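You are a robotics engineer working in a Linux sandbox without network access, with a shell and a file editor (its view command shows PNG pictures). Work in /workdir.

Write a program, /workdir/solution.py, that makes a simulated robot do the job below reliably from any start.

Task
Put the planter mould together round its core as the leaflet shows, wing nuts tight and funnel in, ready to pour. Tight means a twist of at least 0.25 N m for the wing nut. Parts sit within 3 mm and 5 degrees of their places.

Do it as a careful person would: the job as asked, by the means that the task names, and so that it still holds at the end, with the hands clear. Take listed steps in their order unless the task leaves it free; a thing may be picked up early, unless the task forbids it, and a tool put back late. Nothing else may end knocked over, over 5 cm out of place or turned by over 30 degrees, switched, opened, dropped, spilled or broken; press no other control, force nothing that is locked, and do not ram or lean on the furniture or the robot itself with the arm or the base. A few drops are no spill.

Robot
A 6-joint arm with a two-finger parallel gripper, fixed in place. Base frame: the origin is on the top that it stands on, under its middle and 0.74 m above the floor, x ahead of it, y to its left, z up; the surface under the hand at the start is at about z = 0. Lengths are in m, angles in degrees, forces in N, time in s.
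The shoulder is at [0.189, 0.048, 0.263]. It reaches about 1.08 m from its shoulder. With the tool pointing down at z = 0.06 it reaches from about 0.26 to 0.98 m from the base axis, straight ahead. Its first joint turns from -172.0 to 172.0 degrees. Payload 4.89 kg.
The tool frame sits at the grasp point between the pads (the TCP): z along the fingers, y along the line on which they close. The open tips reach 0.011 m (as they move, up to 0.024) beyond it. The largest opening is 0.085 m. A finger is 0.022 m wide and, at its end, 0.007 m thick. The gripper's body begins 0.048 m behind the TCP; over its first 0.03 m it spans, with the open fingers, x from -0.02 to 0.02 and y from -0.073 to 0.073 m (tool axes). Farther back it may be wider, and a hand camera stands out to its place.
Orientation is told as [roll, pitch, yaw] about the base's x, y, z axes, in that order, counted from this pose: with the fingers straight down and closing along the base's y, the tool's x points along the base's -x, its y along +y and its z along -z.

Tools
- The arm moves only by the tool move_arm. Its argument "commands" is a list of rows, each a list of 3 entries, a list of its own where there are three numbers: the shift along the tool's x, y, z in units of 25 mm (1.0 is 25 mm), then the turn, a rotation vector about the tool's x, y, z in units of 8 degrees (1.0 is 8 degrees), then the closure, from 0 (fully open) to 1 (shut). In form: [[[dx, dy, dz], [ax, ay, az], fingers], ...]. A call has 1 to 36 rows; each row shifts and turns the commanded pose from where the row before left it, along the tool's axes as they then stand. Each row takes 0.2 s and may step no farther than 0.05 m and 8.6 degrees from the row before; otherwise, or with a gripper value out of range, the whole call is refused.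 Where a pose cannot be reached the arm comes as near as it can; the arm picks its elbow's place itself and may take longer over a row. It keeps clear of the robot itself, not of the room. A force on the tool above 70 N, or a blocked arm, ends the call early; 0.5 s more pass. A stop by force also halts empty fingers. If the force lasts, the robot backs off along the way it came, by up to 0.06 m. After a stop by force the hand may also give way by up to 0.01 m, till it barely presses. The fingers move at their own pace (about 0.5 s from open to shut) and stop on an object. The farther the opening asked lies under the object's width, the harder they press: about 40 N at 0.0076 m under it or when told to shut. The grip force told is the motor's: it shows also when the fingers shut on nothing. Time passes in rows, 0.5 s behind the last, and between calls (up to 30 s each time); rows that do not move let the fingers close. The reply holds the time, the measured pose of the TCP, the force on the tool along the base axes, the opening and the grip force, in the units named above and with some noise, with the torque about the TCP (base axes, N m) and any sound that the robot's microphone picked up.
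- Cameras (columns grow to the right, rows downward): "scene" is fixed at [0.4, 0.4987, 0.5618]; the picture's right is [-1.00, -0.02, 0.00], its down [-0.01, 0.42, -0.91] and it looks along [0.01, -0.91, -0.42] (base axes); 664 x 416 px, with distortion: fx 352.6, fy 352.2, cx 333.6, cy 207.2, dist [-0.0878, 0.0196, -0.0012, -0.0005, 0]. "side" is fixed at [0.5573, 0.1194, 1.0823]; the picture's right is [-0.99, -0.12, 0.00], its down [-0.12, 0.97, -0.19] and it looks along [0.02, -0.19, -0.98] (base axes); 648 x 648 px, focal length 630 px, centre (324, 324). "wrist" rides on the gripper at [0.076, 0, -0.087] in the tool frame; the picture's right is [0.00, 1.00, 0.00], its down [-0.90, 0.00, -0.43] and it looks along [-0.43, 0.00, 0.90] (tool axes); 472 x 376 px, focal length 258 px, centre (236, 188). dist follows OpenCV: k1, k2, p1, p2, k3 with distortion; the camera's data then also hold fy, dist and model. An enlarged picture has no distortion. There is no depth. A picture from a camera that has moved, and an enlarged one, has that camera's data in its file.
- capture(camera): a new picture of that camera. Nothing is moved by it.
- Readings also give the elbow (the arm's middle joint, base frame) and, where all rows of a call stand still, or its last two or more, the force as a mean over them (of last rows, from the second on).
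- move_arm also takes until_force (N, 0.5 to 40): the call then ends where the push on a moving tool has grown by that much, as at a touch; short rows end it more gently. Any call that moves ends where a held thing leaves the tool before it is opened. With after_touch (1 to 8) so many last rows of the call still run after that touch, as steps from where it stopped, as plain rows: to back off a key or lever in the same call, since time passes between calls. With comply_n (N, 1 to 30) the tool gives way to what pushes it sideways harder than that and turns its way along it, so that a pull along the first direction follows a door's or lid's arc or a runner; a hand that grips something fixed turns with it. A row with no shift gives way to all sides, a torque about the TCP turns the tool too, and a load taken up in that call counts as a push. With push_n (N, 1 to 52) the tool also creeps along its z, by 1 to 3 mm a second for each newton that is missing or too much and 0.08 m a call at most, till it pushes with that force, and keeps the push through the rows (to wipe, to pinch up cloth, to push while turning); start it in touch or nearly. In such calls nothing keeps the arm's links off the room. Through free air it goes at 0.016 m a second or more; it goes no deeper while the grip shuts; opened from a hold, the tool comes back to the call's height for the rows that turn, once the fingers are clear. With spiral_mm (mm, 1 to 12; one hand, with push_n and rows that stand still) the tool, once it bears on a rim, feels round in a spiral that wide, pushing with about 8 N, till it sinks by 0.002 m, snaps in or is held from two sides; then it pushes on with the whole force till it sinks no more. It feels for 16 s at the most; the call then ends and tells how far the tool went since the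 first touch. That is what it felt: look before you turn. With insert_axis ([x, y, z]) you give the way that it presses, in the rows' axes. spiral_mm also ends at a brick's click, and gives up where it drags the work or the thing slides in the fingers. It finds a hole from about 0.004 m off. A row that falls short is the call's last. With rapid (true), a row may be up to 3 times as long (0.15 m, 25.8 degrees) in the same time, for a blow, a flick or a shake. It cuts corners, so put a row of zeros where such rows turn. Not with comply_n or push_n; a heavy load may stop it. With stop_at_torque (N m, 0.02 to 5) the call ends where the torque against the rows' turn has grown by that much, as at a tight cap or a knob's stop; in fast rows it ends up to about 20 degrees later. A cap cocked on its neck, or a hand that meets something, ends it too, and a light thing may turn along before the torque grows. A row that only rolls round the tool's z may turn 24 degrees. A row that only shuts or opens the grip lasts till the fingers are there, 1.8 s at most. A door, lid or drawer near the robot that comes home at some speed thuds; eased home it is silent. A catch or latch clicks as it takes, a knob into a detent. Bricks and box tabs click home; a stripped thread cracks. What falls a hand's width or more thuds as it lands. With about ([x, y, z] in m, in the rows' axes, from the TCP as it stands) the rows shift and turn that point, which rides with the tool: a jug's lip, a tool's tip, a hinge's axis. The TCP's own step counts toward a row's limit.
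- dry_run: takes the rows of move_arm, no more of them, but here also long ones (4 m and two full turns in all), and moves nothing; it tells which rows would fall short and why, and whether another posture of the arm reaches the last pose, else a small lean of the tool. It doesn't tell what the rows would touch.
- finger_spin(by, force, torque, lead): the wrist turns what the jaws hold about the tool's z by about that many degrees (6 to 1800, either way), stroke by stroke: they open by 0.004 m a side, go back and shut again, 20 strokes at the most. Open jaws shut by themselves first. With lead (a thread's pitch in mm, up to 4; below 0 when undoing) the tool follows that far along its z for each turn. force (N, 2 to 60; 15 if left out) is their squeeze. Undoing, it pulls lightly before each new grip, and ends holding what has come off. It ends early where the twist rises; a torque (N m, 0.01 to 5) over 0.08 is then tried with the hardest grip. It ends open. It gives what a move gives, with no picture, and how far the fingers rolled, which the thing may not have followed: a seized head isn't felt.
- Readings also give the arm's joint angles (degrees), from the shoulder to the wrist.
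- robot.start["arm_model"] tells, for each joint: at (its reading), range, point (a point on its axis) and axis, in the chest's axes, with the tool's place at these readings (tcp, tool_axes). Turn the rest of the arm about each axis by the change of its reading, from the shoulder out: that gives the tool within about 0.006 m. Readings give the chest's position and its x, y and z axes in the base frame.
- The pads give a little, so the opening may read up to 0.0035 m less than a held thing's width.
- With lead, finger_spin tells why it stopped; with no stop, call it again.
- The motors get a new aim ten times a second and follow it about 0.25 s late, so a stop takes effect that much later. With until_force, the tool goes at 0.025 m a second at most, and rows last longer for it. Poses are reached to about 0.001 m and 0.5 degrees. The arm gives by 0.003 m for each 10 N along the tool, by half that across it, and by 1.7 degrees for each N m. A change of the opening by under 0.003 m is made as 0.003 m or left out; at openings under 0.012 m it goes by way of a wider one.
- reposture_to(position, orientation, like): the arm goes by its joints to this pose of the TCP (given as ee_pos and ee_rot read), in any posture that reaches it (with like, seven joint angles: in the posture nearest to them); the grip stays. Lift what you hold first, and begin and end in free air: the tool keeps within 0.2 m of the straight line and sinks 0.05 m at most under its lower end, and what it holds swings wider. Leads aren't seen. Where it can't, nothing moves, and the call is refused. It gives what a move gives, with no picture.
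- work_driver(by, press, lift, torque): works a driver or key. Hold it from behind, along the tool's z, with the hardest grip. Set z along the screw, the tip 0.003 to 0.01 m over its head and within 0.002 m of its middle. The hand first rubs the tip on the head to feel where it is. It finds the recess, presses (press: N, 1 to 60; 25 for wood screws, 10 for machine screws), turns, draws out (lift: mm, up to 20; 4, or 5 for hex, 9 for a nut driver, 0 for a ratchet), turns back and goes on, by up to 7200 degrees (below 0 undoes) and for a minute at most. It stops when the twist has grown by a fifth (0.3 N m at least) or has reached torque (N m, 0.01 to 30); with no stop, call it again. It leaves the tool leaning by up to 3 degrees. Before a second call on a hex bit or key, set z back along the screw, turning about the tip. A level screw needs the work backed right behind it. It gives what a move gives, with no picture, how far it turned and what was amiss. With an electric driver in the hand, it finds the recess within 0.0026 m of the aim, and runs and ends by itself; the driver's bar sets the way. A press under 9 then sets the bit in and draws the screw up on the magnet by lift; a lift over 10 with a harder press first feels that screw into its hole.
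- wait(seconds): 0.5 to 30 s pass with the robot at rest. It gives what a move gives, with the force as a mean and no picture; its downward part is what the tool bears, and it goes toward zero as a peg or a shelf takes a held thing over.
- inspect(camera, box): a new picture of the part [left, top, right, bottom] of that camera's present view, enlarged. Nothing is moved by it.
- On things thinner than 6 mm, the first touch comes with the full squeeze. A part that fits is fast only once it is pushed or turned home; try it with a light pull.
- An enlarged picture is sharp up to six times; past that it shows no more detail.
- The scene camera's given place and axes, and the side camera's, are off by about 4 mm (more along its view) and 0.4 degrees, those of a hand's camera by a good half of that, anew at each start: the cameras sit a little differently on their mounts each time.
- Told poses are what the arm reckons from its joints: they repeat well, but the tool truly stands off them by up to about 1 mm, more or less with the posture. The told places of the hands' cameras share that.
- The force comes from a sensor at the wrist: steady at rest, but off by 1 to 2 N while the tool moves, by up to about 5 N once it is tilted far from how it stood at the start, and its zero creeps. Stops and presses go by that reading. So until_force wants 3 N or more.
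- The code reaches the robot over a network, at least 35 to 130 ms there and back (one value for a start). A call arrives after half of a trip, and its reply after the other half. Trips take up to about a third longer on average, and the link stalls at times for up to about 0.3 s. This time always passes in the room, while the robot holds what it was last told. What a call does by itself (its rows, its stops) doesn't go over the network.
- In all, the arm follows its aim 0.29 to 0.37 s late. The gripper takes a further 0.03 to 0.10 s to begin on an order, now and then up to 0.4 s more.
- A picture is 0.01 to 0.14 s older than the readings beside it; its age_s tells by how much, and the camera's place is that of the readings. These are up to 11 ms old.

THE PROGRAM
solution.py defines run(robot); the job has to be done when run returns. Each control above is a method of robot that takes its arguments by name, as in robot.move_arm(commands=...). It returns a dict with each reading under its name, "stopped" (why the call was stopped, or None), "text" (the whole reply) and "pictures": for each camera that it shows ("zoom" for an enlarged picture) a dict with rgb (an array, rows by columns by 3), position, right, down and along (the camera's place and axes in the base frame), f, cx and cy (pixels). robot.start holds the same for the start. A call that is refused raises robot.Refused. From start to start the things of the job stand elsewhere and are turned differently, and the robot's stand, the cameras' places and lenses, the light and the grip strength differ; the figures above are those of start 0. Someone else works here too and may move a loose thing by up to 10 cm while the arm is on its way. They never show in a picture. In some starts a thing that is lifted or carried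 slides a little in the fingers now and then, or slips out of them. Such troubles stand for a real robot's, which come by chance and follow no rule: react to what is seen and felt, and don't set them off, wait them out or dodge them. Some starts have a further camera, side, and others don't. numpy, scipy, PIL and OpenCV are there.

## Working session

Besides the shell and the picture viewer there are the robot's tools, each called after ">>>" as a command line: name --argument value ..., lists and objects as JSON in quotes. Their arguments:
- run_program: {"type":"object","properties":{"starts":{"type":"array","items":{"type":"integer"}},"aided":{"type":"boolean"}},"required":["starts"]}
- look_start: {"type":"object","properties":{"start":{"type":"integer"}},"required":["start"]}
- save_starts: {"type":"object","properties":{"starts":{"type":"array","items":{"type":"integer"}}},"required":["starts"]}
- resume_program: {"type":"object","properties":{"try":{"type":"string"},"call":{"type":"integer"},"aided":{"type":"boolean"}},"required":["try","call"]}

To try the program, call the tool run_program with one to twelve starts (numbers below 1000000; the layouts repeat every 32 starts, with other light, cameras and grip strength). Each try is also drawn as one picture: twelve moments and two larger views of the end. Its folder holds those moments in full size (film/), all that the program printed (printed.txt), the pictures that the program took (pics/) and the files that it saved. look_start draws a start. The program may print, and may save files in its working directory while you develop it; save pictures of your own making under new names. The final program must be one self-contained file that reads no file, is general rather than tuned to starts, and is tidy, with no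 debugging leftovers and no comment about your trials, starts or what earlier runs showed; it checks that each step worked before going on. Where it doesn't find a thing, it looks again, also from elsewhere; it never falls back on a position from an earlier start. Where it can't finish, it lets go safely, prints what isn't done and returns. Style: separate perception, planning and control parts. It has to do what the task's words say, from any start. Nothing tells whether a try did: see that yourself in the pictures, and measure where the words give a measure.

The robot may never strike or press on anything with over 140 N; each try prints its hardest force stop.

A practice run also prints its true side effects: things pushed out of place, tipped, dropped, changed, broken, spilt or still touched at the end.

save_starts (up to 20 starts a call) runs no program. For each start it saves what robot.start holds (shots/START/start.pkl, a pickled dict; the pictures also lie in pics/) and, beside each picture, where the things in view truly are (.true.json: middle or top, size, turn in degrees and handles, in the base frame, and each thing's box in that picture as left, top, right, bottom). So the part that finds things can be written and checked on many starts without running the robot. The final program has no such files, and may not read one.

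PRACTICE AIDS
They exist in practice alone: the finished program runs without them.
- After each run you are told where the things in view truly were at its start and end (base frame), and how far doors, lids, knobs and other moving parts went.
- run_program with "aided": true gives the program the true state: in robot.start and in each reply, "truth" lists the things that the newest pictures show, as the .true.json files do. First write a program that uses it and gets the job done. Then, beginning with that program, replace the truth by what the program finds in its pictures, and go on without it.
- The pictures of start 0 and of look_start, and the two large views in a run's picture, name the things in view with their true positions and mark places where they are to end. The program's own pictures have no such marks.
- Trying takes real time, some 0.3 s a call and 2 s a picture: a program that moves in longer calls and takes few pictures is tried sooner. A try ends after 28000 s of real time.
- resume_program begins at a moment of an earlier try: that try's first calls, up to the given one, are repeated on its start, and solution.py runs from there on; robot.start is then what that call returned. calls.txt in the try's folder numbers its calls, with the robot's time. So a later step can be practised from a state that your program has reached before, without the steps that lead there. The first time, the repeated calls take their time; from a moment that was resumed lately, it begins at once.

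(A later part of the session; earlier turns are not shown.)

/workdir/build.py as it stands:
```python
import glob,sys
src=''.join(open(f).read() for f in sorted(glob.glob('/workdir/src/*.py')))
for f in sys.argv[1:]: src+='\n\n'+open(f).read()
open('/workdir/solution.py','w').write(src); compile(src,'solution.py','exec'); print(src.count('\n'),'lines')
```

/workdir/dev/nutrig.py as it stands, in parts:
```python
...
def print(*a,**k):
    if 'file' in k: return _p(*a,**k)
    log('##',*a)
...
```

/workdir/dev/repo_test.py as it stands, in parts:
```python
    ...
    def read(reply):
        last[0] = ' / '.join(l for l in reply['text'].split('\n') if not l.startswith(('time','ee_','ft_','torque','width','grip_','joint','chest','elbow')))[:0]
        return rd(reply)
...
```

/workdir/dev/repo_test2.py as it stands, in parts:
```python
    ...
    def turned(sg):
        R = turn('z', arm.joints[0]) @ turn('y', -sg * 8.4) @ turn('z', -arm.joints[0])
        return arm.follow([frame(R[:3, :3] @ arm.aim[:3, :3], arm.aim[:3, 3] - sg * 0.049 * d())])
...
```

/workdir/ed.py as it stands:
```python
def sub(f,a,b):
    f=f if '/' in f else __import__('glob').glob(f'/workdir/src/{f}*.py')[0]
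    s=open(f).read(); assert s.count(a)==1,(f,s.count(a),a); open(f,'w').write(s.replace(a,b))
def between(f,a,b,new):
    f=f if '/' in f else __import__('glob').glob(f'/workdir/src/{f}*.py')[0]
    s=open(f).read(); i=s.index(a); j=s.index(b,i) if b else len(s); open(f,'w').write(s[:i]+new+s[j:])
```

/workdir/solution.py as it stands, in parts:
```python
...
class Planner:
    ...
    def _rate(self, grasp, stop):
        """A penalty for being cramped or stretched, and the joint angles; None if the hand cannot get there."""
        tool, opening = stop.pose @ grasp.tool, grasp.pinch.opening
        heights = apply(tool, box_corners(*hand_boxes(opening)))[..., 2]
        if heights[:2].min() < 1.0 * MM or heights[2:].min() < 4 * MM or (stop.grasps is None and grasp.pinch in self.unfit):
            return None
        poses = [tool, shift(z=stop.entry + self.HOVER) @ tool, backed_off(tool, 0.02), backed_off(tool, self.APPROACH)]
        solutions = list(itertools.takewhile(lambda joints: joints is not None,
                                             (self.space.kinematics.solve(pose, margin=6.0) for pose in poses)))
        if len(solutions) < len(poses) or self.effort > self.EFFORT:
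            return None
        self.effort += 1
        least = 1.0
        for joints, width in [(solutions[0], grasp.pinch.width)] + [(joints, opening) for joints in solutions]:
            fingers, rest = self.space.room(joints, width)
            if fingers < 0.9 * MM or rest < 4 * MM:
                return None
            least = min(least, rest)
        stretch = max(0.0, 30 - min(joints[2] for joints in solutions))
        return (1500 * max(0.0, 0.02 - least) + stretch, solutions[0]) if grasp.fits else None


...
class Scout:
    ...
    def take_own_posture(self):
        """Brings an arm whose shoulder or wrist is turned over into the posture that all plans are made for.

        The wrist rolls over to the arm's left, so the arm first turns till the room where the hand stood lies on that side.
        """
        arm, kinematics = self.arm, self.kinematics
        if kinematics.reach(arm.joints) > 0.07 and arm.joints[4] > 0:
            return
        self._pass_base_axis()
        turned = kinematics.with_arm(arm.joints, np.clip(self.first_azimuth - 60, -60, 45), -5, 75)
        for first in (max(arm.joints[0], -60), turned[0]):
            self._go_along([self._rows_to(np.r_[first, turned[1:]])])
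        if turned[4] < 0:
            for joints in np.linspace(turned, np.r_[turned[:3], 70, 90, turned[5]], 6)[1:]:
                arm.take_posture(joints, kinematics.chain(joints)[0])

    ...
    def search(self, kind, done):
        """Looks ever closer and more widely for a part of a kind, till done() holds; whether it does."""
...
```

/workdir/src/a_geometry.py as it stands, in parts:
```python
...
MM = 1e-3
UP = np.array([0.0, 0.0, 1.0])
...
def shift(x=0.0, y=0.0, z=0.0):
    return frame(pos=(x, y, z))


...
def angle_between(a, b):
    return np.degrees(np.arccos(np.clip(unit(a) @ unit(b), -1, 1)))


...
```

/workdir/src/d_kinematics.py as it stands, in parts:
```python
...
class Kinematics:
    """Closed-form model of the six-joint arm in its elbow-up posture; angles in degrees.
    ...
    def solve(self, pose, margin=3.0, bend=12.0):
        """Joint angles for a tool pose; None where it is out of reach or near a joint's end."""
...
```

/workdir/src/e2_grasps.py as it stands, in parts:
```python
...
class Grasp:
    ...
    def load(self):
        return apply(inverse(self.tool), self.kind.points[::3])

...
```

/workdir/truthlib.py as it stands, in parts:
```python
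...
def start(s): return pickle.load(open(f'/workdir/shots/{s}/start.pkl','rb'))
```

```bash
cd /workdir && cat > t_nr.py <<'E'
exec(open('dev/load.py').read())
st=pickle.load(open('shots/2064/start.pkl','rb')); kin=Kinematics(st)
for f in ('runs/066_start2064/route436.pkl','runs/066_start1232/route476.pkl'):
    d=pickle.load(open(f,'rb'))
    for n in 'ab':
        P=d[n]; print(n,(P[:3,3]*1e3).round(),'tilt %.0f'%angle_between(P[:3,2],-UP),[kin.solve(P,m,b) for m,b in ((0,0),(-20,0))])
    for dz in (-25,-15,-5): print(dz,kin.solve(shift(z=dz*MM)@d['a'],0,0))
E
python3 t_nr.py; sed -n 412,428p runs/066_start1232/log.txt | cut -c1-150; grep -n "TEXT" runs/066_start2000/log.txt | cut -c1-420; grep -n "fell short" -B3 runs/066_start2000/log.txt | cut -c1-160 | head -20
```

```text
a [222. 939.  49.] tilt 26 [None, None]
b [222. 939.  64.] tilt 26 [None, None]
-25 None
-15 None
-5 None
a [218. 931.  50.] tilt 27 [None, None]
b [218. 931.  65.] tilt 27 [None, None]
-25 None
-15 None
-5 None
 462   732   96    mv 1  z30.9 off [ 0.8  2.   6.1  0.7 -0.2  0. ] F [-1.6 -1.2 -0.4] Tz -0.10 w56.4 q6 -80 
 462   732   96    TEXT mean force: [-1.3, -1.47, -0.15] q [ 67.  81.  22. 109.  70. -80.] want [217. 937.  25.]
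 463   734   96 ## Trying again: the fingers did not close on the wing nut as planned.
 463   734   96 == ADVANCE wing nut rss 401
 464   736   96  see [213. 939.   7.] 0.28 True tilt 20
 466   736   97   rec o124 0.75 wing@213,934,8 y65 r2 like 0.91
 466   736   97  observed o125 eye [268. 854. 272.]  foreign 341 | funn@189,360,22 y0 r0, wing@213,934,8 y65 r2
 466   736   98  plan width 42 slant 69 tilt 28>69 final effort 32
 469   748   98   fit o126 pick wing 0.89  [-0.4  0.2 -0.9 -1.9 -0.8 -0.2]
 470   750   98    mv 8 {'until_force': 8} z43.1 off [-0.7  0.3 -0.7  0.2 -0.1  0.3] F [-1.3 -1.3  0.2] Tz -0.11 w56.4 q6 90 
 471   752   98    mv 5 {'until_force': 8} z26.3 off [-0.3  0.2 -0.2  0.4 -0.3  0.2] F [-1.5 -1.2 -0.1] Tz -0.10 w56.4 q6 91 
 472   754   98    mv 6 {'until_force': 4} z22.5 off [-0.2  0.3 -0.1  0.5 -0.2  0.1] F [-1.2 -0.6  1.4] Tz -0.10 w56.4 q6 91 STOP stopped in row 6: th
 473   755   98    mv 1  z24.2 off [-0.4  0.3 -0.4  0.3 -0.2  0.2] F [-2.2 -1.3 -0.3] Tz -0.14 w56.4 q6 91 
 474   756   98    mv 1  z25.3 off [-0.6  0.5  0.7  0.  -0.2  0. ] F [-1.  -0.7  1.5] Tz -0.10 w42.2 q6 91 
 475   758   98    mv 1  z25.3 off [-0.6  0.6  0.7  0.1 -0.1  0.1] F [-1.9 -2.   2.7] Tz -0.06 w42.2 q6 91 
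 476   759   98  NO ROUTE [218. 931.  50.] [325. 667. 156.] None
 476   759   98 ## Trying again: no free way.
2:   2     4    0    TEXT out of reach, approached as far as the arm can: row 15 (row 15: the arm would meet the robot's body; short by 0.005 m and 2.0 degrees) q [104.  -4.  75. 250. -90.  -1.] want [-124.  194.  579.]
5:   3     5    0    TEXT out of reach, approached as far as the arm can: row 1 (row 1: the arm would meet the robot's body; short by 0.004 m and 1.0 degrees) q [104.  -5.  75. 250. -90.  -1.] want [-123.  194.  578.]
1:   2     4    0    mv 15  z576.1 off [ 0.3 -0.1  0.1  0.1 -0.3 -0.1] F [-0.3  0.  -0.9] Tz 0.01 w85.1 q6 -1 STOP the arm fell short
2-   2     4    0    TEXT out of reach, approached as far as the arm can: row 15 (row 15: the arm would meet the robot's body; short by 0.005 m and 2.0 degrees)
3:   2     4    0 ## Trying again: stopped on the way: the arm fell short.
4:   3     5    0    mv 1  z577.0 off [ 0.1  0.1  0.1  0.  -0.2 -0. ] F [-0.5  0.5 -0.6] Tz 0.01 w85.1 q6 -1 STOP the arm fell short
5-   3     5    0    TEXT out of reach, approached as far as the arm can: row 1 (row 1: the arm would meet the robot's body; short by 0.004 m and 1.0 degrees) q
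6:   3     5    0 ## Trying again: stopped on the way: the arm fell short.
```

```bash
cd /workdir && python3 - <<'E'
from ed import *
sub('g1','''        for first in (max(arm.joints[0], -60), turned[0]):
''','''        for first in (np.clip(arm.joints[0], -60, 45), turned[0]):
''')
sub('e2','''        stretch = max(0.0, 30 - min(joints[2] for joints in solutions))
''','''        stretch = np.interp(min(joints[2] for joints in solutions), [12, 21, 30], [45, 9, 0])
''')
E
python3 build.py && python3 - <<'E'
import ast,re
src=open('/workdir/solution.py').read(); t=ast.parse(src)
defs=[n.name for n in ast.walk(t) if isinstance(n,(ast.FunctionDef,ast.ClassDef))]
names=[x.id for n in ast.walk(t) if isinstance(n,ast.Assign) for tg in n.targets for x in ast.walk(tg) if isinstance(x,ast.Name) and x.id.isupper()]
print('unused',[d for d in set(defs+names) if len(re.findall(r'\b'+d+r'\b',src))<2])
attrs=set(x.attr for n in ast.walk(t) if isinstance(n,ast.Assign) for tg in n.targets for x in ast.walk(tg) if isinstance(x,ast.Attribute))
print('attrs',[a for a in attrs if len(re.findall(r'\.'+a+r'\b',src))<2])
print('longest line',max(map(len,src.split('\n'))),'open(' in src,'pickle' in src,'truth' in src)
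print([l for l in src.split('\n') if re.search(r'\b(trial|start \d|run \d|debug|TODO)',l) and ('#' in l or '"""' in l)])
E
sed -n '/^# Perception/,/^# Planning: the arm/p' solution.py | head -420
```

```text
2545 lines
unused []
attrs []
longest line 136 False False False
['        """Whether a nut has come to sit on a free stud; if so it is put on trial there."""', '        """Counts the part on trial as seated if it shows in its place, else as lost."""']
# Perception: pictures
# ======================================================================================

EDGE_BINS = 12
TABLE_HUE = (0.38, 0.12)
COLOURS = {"grey": (-0.55, -0.1, -0.2, 0.12), "teal": (-9, -0.45, -0.2, 0.2), "blue": (-9, -0.2, -9, -0.18),
           "orange": (0, 9, 0.08, 9), "wood": (-0.45, 0.03, 0.05, 0.45), "brass": (-0.4, 0.12, 0.15, 9),
           "yellow": (-0.35, 0.05, 0.45, 9)}
WARM = ("orange", "wood", "brass", "yellow")
LOOKALIKES = {"grey": ("grey", "teal"), "teal": ("teal",), "blue": ("blue", "teal"), **dict.fromkeys(WARM, WARM)}


def widened(mask, pixels):
    return cv2.distanceTransform((~mask).astype(np.uint8), cv2.DIST_L2, 3) <= pixels


class Picture:
    """A picture and its camera. The lens holds that camera's corrections: shift, turn and focal length."""

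    def __init__(self, data, lens, mount, opening):
        self.rgb, self.f, self.lens, self.opening = data["rgb"], data["f"], lens, opening
        self.size = np.array(self.rgb.shape[1::-1])
        self.centre = np.array([data["cx"], data["cy"]]) - 0.5
        u, _, vt = np.linalg.svd(np.stack([data["right"], data["down"], data["along"]], axis=1))
        self.told = frame(u @ vt, data["position"])
        self.tool, self.covers = self.told @ inverse(mount), {}

    @property
    def eye(self):
        return apply(self.told, self.lens[:3])

    def pixels(self, points, change=0.0):
        lens = self.lens + change
        p = apply(inverse(self.told @ twist(lens)), points)
        return self.centre + self.f * (1 + lens[6]) * p[..., :2] / np.maximum(p[..., 2:], MM)

    def contains(self, pixels, border=0):
        return np.all((pixels >= border) & (pixels <= self.size - 1 - border), axis=-1)

    def rays(self, pixels):
        flat = (pixels - self.centre) / (self.f * (1 + self.lens[6]))
        return np.concatenate([flat, np.ones_like(flat[..., :1])], axis=-1) @ (self.told @ twist(self.lens))[:3, :3].T

    def ground(self, pixel, height):
        """Where a pixel's ray meets a level plane; None if it does not."""
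        ray = self.rays(pixel)
        return self.eye + ray * (height - self.eye[2]) / ray[2] if ray[2] < -0.1 else None

    def behind_hand(self, points):
        low, high = hand_boxes(self.opening)[:, :-2]
        eye, points = apply(inverse(self.tool), self.eye), apply(inverse(self.tool), points)
        rays = (points - eye)[:, None] + 1e-12
        a, b = (low - eye) / rays, (high - eye) / rays
        near, far = np.minimum(a, b).max(axis=2), np.maximum(a, b).min(axis=2)
        return np.any((near < far) & (near < 1) & (far > 0), axis=1)

    def mask_of(self, polygons, scale=1.0):
        """The pixels that convex bodies cover, each given by its corners."""
        mask = np.zeros(np.rint(self.size[::-1] * scale).astype(int), np.uint8)
        corners = np.clip((self.pixels(polygons) + 0.5) * scale - 0.5, -3e4, 3e4)
        for outline in np.rint(corners * 4).astype(np.int32):
            cv2.fillConvexPoly(mask, cv2.convexHull(outline) if len(outline) > 3 else outline, 1, shift=2)
        return mask > 0

    @cached_property
    def hand_mask(self):
        low, high = hand_boxes(self.opening)[:, :-4]
        return self.mask_of(apply(self.tool, box_corners(low - MM, high + MM)))

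    def silhouette(self, part, scale=1.0):
        mesh = part.kind.rough
        return self.mask_of(apply(part.pose, mesh.triangles[mesh.facing(apply(inverse(part.pose), self.eye))]), scale)

    def cover(self, part):
        """The pixels that a part takes up, with a seam round them."""
        key = part.pose.tobytes()
        if key not in self.covers:
            shows = self.contains(self.pixels(part.points[::20])).any()
            self.covers[key] = shows and widened(self.silhouette(part), 1 + 3 * MM * self.pixels_per_metre(part.centre))
        return self.covers[key]

    def rendered(self, parts):
        """For each pixel: how far away the nearest of some parts is, and that part's number (-1 where there is none)."""
        rays = unit(self.rays(np.moveaxis(np.indices(self.size), 0, -1).transpose(1, 0, 2)))
        depth, nearest = np.full(rays.shape[:2], np.inf), np.full(rays.shape[:2], -1)
        for number, part in enumerate(parts):
            mesh = part.kind.rough
            front = mesh.facing(apply(inverse(part.pose), self.eye)) & np.any(self.cover(part))
            for triangle, normal in zip(apply(part.pose, mesh.triangles[front]), mesh.normals[front] @ part.pose[:3, :3].T):
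                row, column = np.nonzero(self.mask_of(triangle[None]))
                distance = (triangle[0] - self.eye) @ normal / np.minimum(rays[row, column] @ normal, -1e-6)
                nearer = distance < depth[row, column]
                depth[row[nearer], column[nearer]], nearest[row[nearer], column[nearer]] = distance[nearer], number
        return depth, nearest

    def pixels_per_metre(self, point):
        return self.f / np.linalg.norm(point - self.eye)

    @cached_property
    def hues(self):
        """log(red / green) and log(green / blue), counted from the table top's, and where that top shows."""
        light = np.log(cv2.GaussianBlur(self.rgb.astype(np.float32), (0, 0), 0.8) + 8)
        u, v = light[..., 0] - light[..., 1], light[..., 1] - light[..., 2]
        reddish = (u > 0.2) & (u - v > 0.1) & (v < 0.5 * u + 0.03) & (v > -0.1)
        table = (np.median(u[reddish]), np.median(v[reddish])) if reddish.mean() > 0.03 else TABLE_HUE
        u, v = u - table[0], v - table[1]
        bare = (np.hypot(u / 0.14, (v - 0.25 * u) / 0.07) < 1).astype(np.float32)
        usual = cv2.blur(bare * light[..., 1], (121, 121)) / (cv2.blur(bare, (121, 121)) + 1e-6)
        return u, v, cv2.medianBlur((bare * (light[..., 1] < usual + 0.3)).astype(np.uint8), 3) > 0

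    @property
    def bare(self):
        return self.hues[2]

    def coloured(self, colour):
        (u, v, bare), (u0, u1, v0, v1) = self.hues, COLOURS[colour]
        return ~bare & (u0 < u) & (u < u1) & (v0 < v) & (v < v1)

    @cached_property
    def tone(self):
        return cv2.GaussianBlur(16 * np.sqrt(self.rgb.astype(np.float32)), (0, 0), 1.0)

    @cached_property
    def gradient(self):
        """Strength and direction of the colour gradient, and the least strength that stands out from the grain."""
        gx, gy = (cv2.Sobel(self.tone, cv2.CV_32F, *order) / 8 for order in ((1, 0), (0, 1)))
        xx, yy, xy = (gx * gx).sum(axis=2), (gy * gy).sum(axis=2), (gx * gy).sum(axis=2)
        strength = np.sqrt((xx + yy + np.hypot(xx - yy, 2 * xy)) / 2)
        return strength, np.arctan2(2 * xy, xx - yy) / 2, max(1.0, 2.5 * float(np.percentile(strength, 40)))

    @cached_property
    def edge_distance(self):
        """For each direction, the distance from every pixel to the nearest edge that faces that way."""
        strength, angle, floor = self.gradient
        dx, dy = ((100 * strength * along(angle)).astype(np.int16) for along in (np.cos, np.sin))
        edges = cv2.Canny(dx, dy, 100 * floor, 150 * floor, L2gradient=True) > 0
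        maps = []
        for k in range(EDGE_BINS):
            alike = edges & (np.abs(wrap(np.degrees(angle) - k * 180 / EDGE_BINS, 180)) < 200 / EDGE_BINS)
            maps.append(cv2.distanceTransform((~alike).astype(np.uint8), cv2.DIST_L2, 3))
        return (4 * np.minimum(np.stack(maps), 63)).astype(np.uint8)

    def distance_to_edge(self, pixels, normals):
        bins = np.rint(np.arctan2(normals[:, 1], normals[:, 0]) * EDGE_BINS / np.pi).astype(int) % EDGE_BINS
        x, y = (np.clip(pixels[..., k] + 0.5, 0, self.size[k] - 1).astype(np.int32) for k in (0, 1))
        return self.edge_distance[bins, y, x] * np.float32(0.25)

    def edges_across(self, pixels, normals, reach, count=3):
        """Offsets and weights of the strongest edges along each normal, to a fraction of a pixel."""
        steps, colours = np.arange(-reach - 1.5, reach + 1.51, 0.5), 0.0
        for aside in (-2, 0, 2):
            at = (pixels + aside * normals[:, ::-1] * (-1, 1))[:, None] + steps[:, None] * normals[:, None]
            colours = colours + cv2.remap(self.tone, at.astype(np.float32), None, cv2.INTER_CUBIC,
                                          borderMode=cv2.BORDER_REPLICATE) / 3
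        strength = np.linalg.norm(colours[:, 2:] - colours[:, :-2], axis=2) / self.gradient[2]
        a, b, c = strength[:, :-2], strength[:, 1:-1], strength[:, 2:]
        offsets = steps[2:-2] + 0.25 * (a - c) / np.minimum(a - 2 * b + c, -1e-6)
        weights = np.where((b > a) & (b >= c) & (b > 0.8), b / (b + 3), 0)
        best = np.argsort(-weights, axis=1)[:, :count]
        return np.take_along_axis(offsets, best, 1), np.take_along_axis(weights, best, 1)


# ======================================================================================
# Perception: fitting the parts' edges to pictures
# ======================================================================================

def leeway(x, y, z, roll, pitch, yaw):
    """How far a pose may be off, given in mm and degrees."""
    return np.r_[np.array([x, y, z]) * MM, np.radians([roll, pitch, yaw])]


def in_sight(picture, points, parts):
    """Whether each point shows in a picture, with neither the hand nor any of the parts in front of it."""
    shown = picture.contains(picture.pixels(points), 4) & ~picture.behind_hand(points)
    rays = unit(points - picture.eye)
    for part in parts:
        near = shown & (np.linalg.norm(np.cross(rays, part.centre - picture.eye), axis=1) < part.kind.radius)
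        if near.any():
            local = inverse(part.pose)
            shown[near] = ~part.kind.mesh.hides(apply(local, picture.eye), apply(local, points[near]))
    return shown


def colour_share(picture, part, others):
    """How much of what shows of a part has the part's colour."""
    points = part.points[::1 + len(part.kind.points) // 400]
    column, row = np.rint(picture.pixels(points[in_sight(picture, points, [part, *others])])).astype(int).T
    return picture.coloured(part.kind.colour)[row, column].sum() / max(len(row), 1)


def visible_edges(picture, parts, others, most=500):
    """Points on those edges of the parts that show in the picture, and the edges' normals there."""
    starts, ends = [], []
    for part in parts:
        mesh = part.kind.mesh
        front = mesh.facing(apply(inverse(part.pose), picture.eye))[mesh.sides]
        edges = mesh.edges[(front[:, 0] != front[:, 1]) | (mesh.crease & front.any(axis=1))]
        a, b = (apply(part.pose, mesh.vertices[edges[:, k]]) for k in (0, 1))
        pieces = np.ceil(np.linalg.norm(b - a, axis=1) / (4 * MM)).astype(int)
        which = np.repeat(np.arange(len(a)), pieces)
        step = ((b - a) / np.maximum(pieces, 1)[:, None])[which]
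        starts.append(a[which] + step * (np.arange(len(which)) - (np.cumsum(pieces) - pieces)[which])[:, None])
        ends.append(starts[-1] + step)
    a, b = np.vstack(starts), np.vstack(ends)
    way = picture.pixels(b) - picture.pixels(a)
    length = np.linalg.norm(way, axis=1) * picture.contains(picture.pixels((a + b) / 2), -20)
    length *= ~picture.behind_hand((a + b) / 2)
    run = np.cumsum(length)
    marks = np.arange(1.0, run[-1], max(3.0, run[-1] / (2 * most)))
    which = np.searchsorted(run, marks)
    points = b[which] + (a - b)[which] * ((run[which] - marks) / length[which])[:, None]
    shown = in_sight(picture, points, [*parts, *others])
    return points[shown], unit(way[which][shown])[:, ::-1] * (-1, 1)


class Fit:
    """The rigid motion that lays some parts' edges best on the pictures' edges.

    spread: the leeway of that motion in the frame `about`; others: parts that may hide these;
    lens_spread: the leeway of the camera's corrections, where these are to be found too.
    """

    def __init__(self, parts, pictures, spread, others=(), about=None, lens_spread=np.zeros(7)):
        self.parts, self.pictures, self.others = parts, pictures, others
        self.about = shift(*parts[0].centre) if about is None else about
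        spread = np.r_[spread, lens_spread]
        self.scale = np.diag(spread)[:, spread > 0]
        self.x = np.zeros(self.scale.shape[1])
        for stage, reach in ((self._search, 1.0), (self._search, 0.25), (self._refine, 4.0), (self._refine, 2.5)):
            views = self._views()
            self.count = sum(len(view[1]) for view in views)
            if self.count < 20:
                self.score = 0.0
                break
            stage(views, reach)
        self.motion, self.lens_change = self._motion(self.x), (self.scale @ self.x)[6:]
        self.poses = [self.motion @ part.pose for part in parts]

    def _motion(self, x):
        return self.about @ twist(self.scale @ x) @ inverse(self.about)

    def _views(self):
        """For each picture: the edge points' pixels, their normals, and how the pixels move with the unknowns."""
        motion, views = self._motion(self.x), []
        parts = [Part(part.kind, motion @ part.pose) for part in self.parts]
        for picture in self.pictures:
            points, normals = visible_edges(picture, parts, self.others)
            if len(points):
                points = apply(inverse(motion), points)
                at = [picture.pixels(apply(self._motion(x), points), (self.scale @ x)[6:])
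                      for x in [self.x, *(self.x + 0.01 * np.eye(len(self.x)))]]
                views.append((picture, at[0], normals, 100 * np.stack([u - at[0] for u in at[1:]], axis=2)))
        return views

    def _search(self, views, reach):
        """Random search, ever closer round the best steps so far."""
        thin = 1 + self.count // 250
        views = [(picture, *(a[::thin].astype(np.float32) for a in arrays)) for picture, *arrays in views]
        slopes = np.vstack([np.einsum("ij,ijk->ik", normals, slope) for _, _, normals, slope in views])
        effect, axes = np.linalg.eigh(slopes.T @ slopes / len(slopes))
        effect = np.sqrt(np.maximum(effect, 1e-9))
        random, best = np.random.default_rng(0), np.zeros((1, len(self.x)))
        for blur in np.geomspace(max(1.5 * reach * effect.max(), 2.0), 0.7, 6):
            noise = random.standard_normal((1200, len(self.x))) * np.minimum(1.2 * reach, blur / effect) @ axes.T
            steps = np.vstack([best, best[np.arange(1200) % len(best)] + noise]).astype(np.float32)
            tolerance, cost = np.float32(1.5 + 0.4 * blur), 0.0
            for picture, pixels, normals, slope in views:
                moved_to = pixels + (steps @ slope.reshape(-1, len(self.x)).T).reshape(len(steps), -1, 2)
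                cost = cost + np.minimum(picture.distance_to_edge(moved_to, normals) / tolerance, 1).sum(axis=1)
            cost = cost / len(slopes) + 0.004 * np.sum((self.x + steps) ** 2, axis=1)
            best = steps[np.argsort(cost)[:24]]
        self.x = self.x + best[0]

    def _refine(self, views, reach):
        """Robust least squares on the edges near by."""
        slopes = np.vstack([np.einsum("ij,ijk->ik", normals, slope) for _, _, normals, slope in views])
        found = [picture.edges_across(pixels, normals, reach) for picture, pixels, normals, _ in views]
        offsets, strengths = (np.vstack(column) for column in zip(*found))
        step = np.zeros(len(self.x))
        for blur in np.geomspace(0.6 * reach, 0.35 * reach, 6):
            weights = strengths * np.exp(-0.5 * ((offsets - (slopes @ step)[:, None]) / blur) ** 2)
            weights *= 0.1 / blur ** 2 / (weights.sum(axis=1, keepdims=True) + 0.1)
            information = slopes.T @ (slopes * weights.sum(axis=1, keepdims=True)) + np.eye(len(step))
            step = np.linalg.solve(information, slopes.T @ (weights * offsets).sum(axis=1) - self.x)
        self.x = self.x + step
        self.score = np.mean(np.concatenate([picture.distance_to_edge(pixels + slope @ step, normals) < 1.6
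                                             for picture, pixels, normals, slope in views]))


def locate(parts, picture, spread, others, about=None):
    """Moves the parts to where a picture shows them, near their believed places; whether it does show them."""
    fit = Fit(parts, [picture], spread, others, about)
    if fit.score < 0.85:
        wider = Fit(parts, [picture], 4 * spread, others, about)
        fit = wider if wider.score > fit.score + 0.06 else fit
    if fit.score < (0.35 if parts[0].kind is NUT else 0.55):
        return False
    if parts[0].kind in (FOOT, SIDE) and colour_share(picture, Part(parts[0].kind, fit.poses[0]), others) < 0.3:
        return False
    for part, pose in zip(parts, fit.poses):
        part.pose = pose
    return True


# ======================================================================================
# Perception: telling parts by their colour and outline
# ======================================================================================

def hidden_by(picture, parts):
    """The pixels that the hand, the robot's plinth or some parts take up."""
    mask = picture.hand_mask | widened(picture.mask_of(PLINTH.vertices[None]), 4)
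    for part in parts:
        mask |= picture.cover(part)
    return mask


def blobs_of(picture, region, size=14 * MM):
    """The patches in a region that are not bare table and are large enough to be a part, largest first."""
    mask = cv2.morphologyEx((region & ~picture.bare).astype(np.uint8), cv2.MORPH_OPEN, np.ones((2, 2)))
    count, labels, stats, centres = cv2.connectedComponentsWithStats(mask)
    blobs = []
    for label in sorted(range(1, count), key=lambda label: -stats[label, cv2.CC_STAT_AREA]):
        place = picture.ground(centres[label], 0.0)
        if place is not None and stats[label, cv2.CC_STAT_AREA] > (size * picture.pixels_per_metre(place)) ** 2:
            blobs.append(labels == label)
    return blobs


def evidence(picture, kind, hidden):
    """For each pixel: how much it speaks for a part of this kind, whether it shows, whether it has the kind's colour."""
    own = picture.coloured(kind.colour) & ~hidden
    return np.dstack([0.5 * own + 0.5 * (~picture.bare & ~hidden), ~hidden, own]).astype(np.float32)


def likeness(picture, part, hidden):
    """How well a part's silhouette matches the colours (0 to 1); None if too little of the part shows."""
    inside = picture.silhouette(part)
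    around = widened(inside, 8 * MM * picture.pixels_per_metre(part.centre)) & ~inside
    maps = evidence(picture, part.kind, hidden)
    credit, shown, _ = maps[inside].sum(axis=0)
    if shown * picture.contains(picture.pixels(part.points[::5])).mean() <= 0.55 * inside.sum():
        return None
    return credit / (shown + maps[around, 2].sum())


def guesses(picture, kind, blob, hidden):
    """Slides the kind's silhouettes over a blob: (match, part) for each way that it may lie on the table."""
    pixel = np.argwhere(blob).mean(axis=0)[::-1]
    place = picture.ground(pixel, kind.centre[2])
    if place is None:
        return []
    scale = min(1.0, 28 / (kind.radius * picture.pixels_per_metre(place)))
    size = np.rint(picture.size * scale).astype(int)
    maps = cv2.resize(evidence(picture, kind, hidden | ~widened(blob, 4)), size, interpolation=cv2.INTER_AREA)
    maps[..., 1] = cv2.resize((~hidden).astype(np.float32), size, interpolation=cv2.INTER_AREA)
    seam, found = int(8 * MM * picture.pixels_per_metre(place) * scale) + 1, []
    for rest in range(len(kind.rests)):
        height = apply(kind.rests[rest], kind.centre)[2]
        place = picture.ground(pixel, height)
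        for yaw in range(0, kind.span(rest) or 1, 5 if kind.radius > 0.09 else 15):
            inside = picture.silhouette(Part(kind, kind.lying(rest, *place[:2], yaw)), scale)
            if not inside.any() or maps[..., 2].sum() < 0.12 * inside.sum():
                break
            around = widened(inside, seam) & ~inside
            x, y, w, h = cv2.boundingRect((inside | around).astype(np.uint8))
            kernels = [mask[y:y + h, x:x + w].astype(np.float32) for mask in (inside, inside, around)]
            credit, shown, spill = (cv2.filter2D(maps[..., k], -1, kernels[k], borderType=cv2.BORDER_CONSTANT)
                                    for k in range(3))
            match = credit / (np.maximum(shown, 0.8 * inside.sum()) + spill)
            _, best, _, at = cv2.minMaxLoc(match)
            moved_to = picture.ground(pixel + (np.array(at) - (x + w // 2, y + h // 2)) / scale, height)
            if moved_to is not None:
                found.append((best, Part(kind, kind.lying(rest, *moved_to[:2], yaw))))
    return found


def play_of(part, distance, degrees):
    """The leeway of a loose part."""
    if part.stray:
        return leeway(*[0.6 * distance] * 3, *[0.6 * degrees] * 3)
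    if abs(part.pose[2, 2]) > 0.999:
        return leeway(distance, distance, 0.7, 0, 0, degrees if part.kind.period else 0)
    return leeway(distance, distance, 0.7, 1.5, 1.5, degrees)


def recognise(picture, blob, hidden, others, kinds):
    """The part that explains a blob best as it lies on the table; None if none does."""
    found = sorted((guess for kind in kinds for guess in guesses(picture, kind, blob, hidden)), key=lambda g: -g[0])
    tried, fitted = [], []
    for match, part in found:
        if match < max(0.45, found[0][0] - 0.15) or len(tried) == 8:
            break
        if all(other.kind is not part.kind or gap(other.pose, part.pose)[1] > 20
               or angle_between(other.pose[2, :3], part.pose[2, :3]) > 10 for other in tried):
            tried.append(part)
            fit = Fit([part], [picture], play_of(part, 3, 6), others)
            fitted.append(Part(part.kind, fit.poses[0]))
            fitted[-1].grade = fit.score * (likeness(picture, fitted[-1], hidden) or 0)
    return max(fitted, key=lambda part: part.grade, default=None)


# ======================================================================================
# Perception: finding a part that has come to lie in any attitude
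# ======================================================================================

class Witness:
    """What a picture says of each point in space: for (1) or against (-1) a stray part of some kind being there."""

    def __init__(self, picture, kind, known):
        self.picture, (self.depth, nearest) = picture, picture.rendered(known)
        own, expected = picture.coloured(kind.colour), picture.bare & (nearest < 0)
        mute = hidden_by(picture, [])
        for number, part in enumerate(known):
            shown = nearest == number
            expected |= shown & picture.coloured(part.kind.colour)
            if shown.any() and (part.kind is LEAFLET or part.kind.colour in LOOKALIKES[kind.colour]):
                mute |= widened(shown, 1 + 3 * MM * picture.pixels_per_metre(part.centre))
        self.traces = cv2.morphologyEx((own & ~mute).astype(np.uint8), cv2.MORPH_OPEN, np.ones((3, 3))) > 0
        self.image = cv2.GaussianBlur(self.traces - (expected & ~own & ~mute).astype(np.float32), (0, 0), 2)
```

```bash
cd /workdir && cp solution.py snap/solution_067.py && cp -r src snap/src_067; md5sum solution.py
```

```text
9df29d62f77862eb41bebed929d2b42a  solution.py
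```

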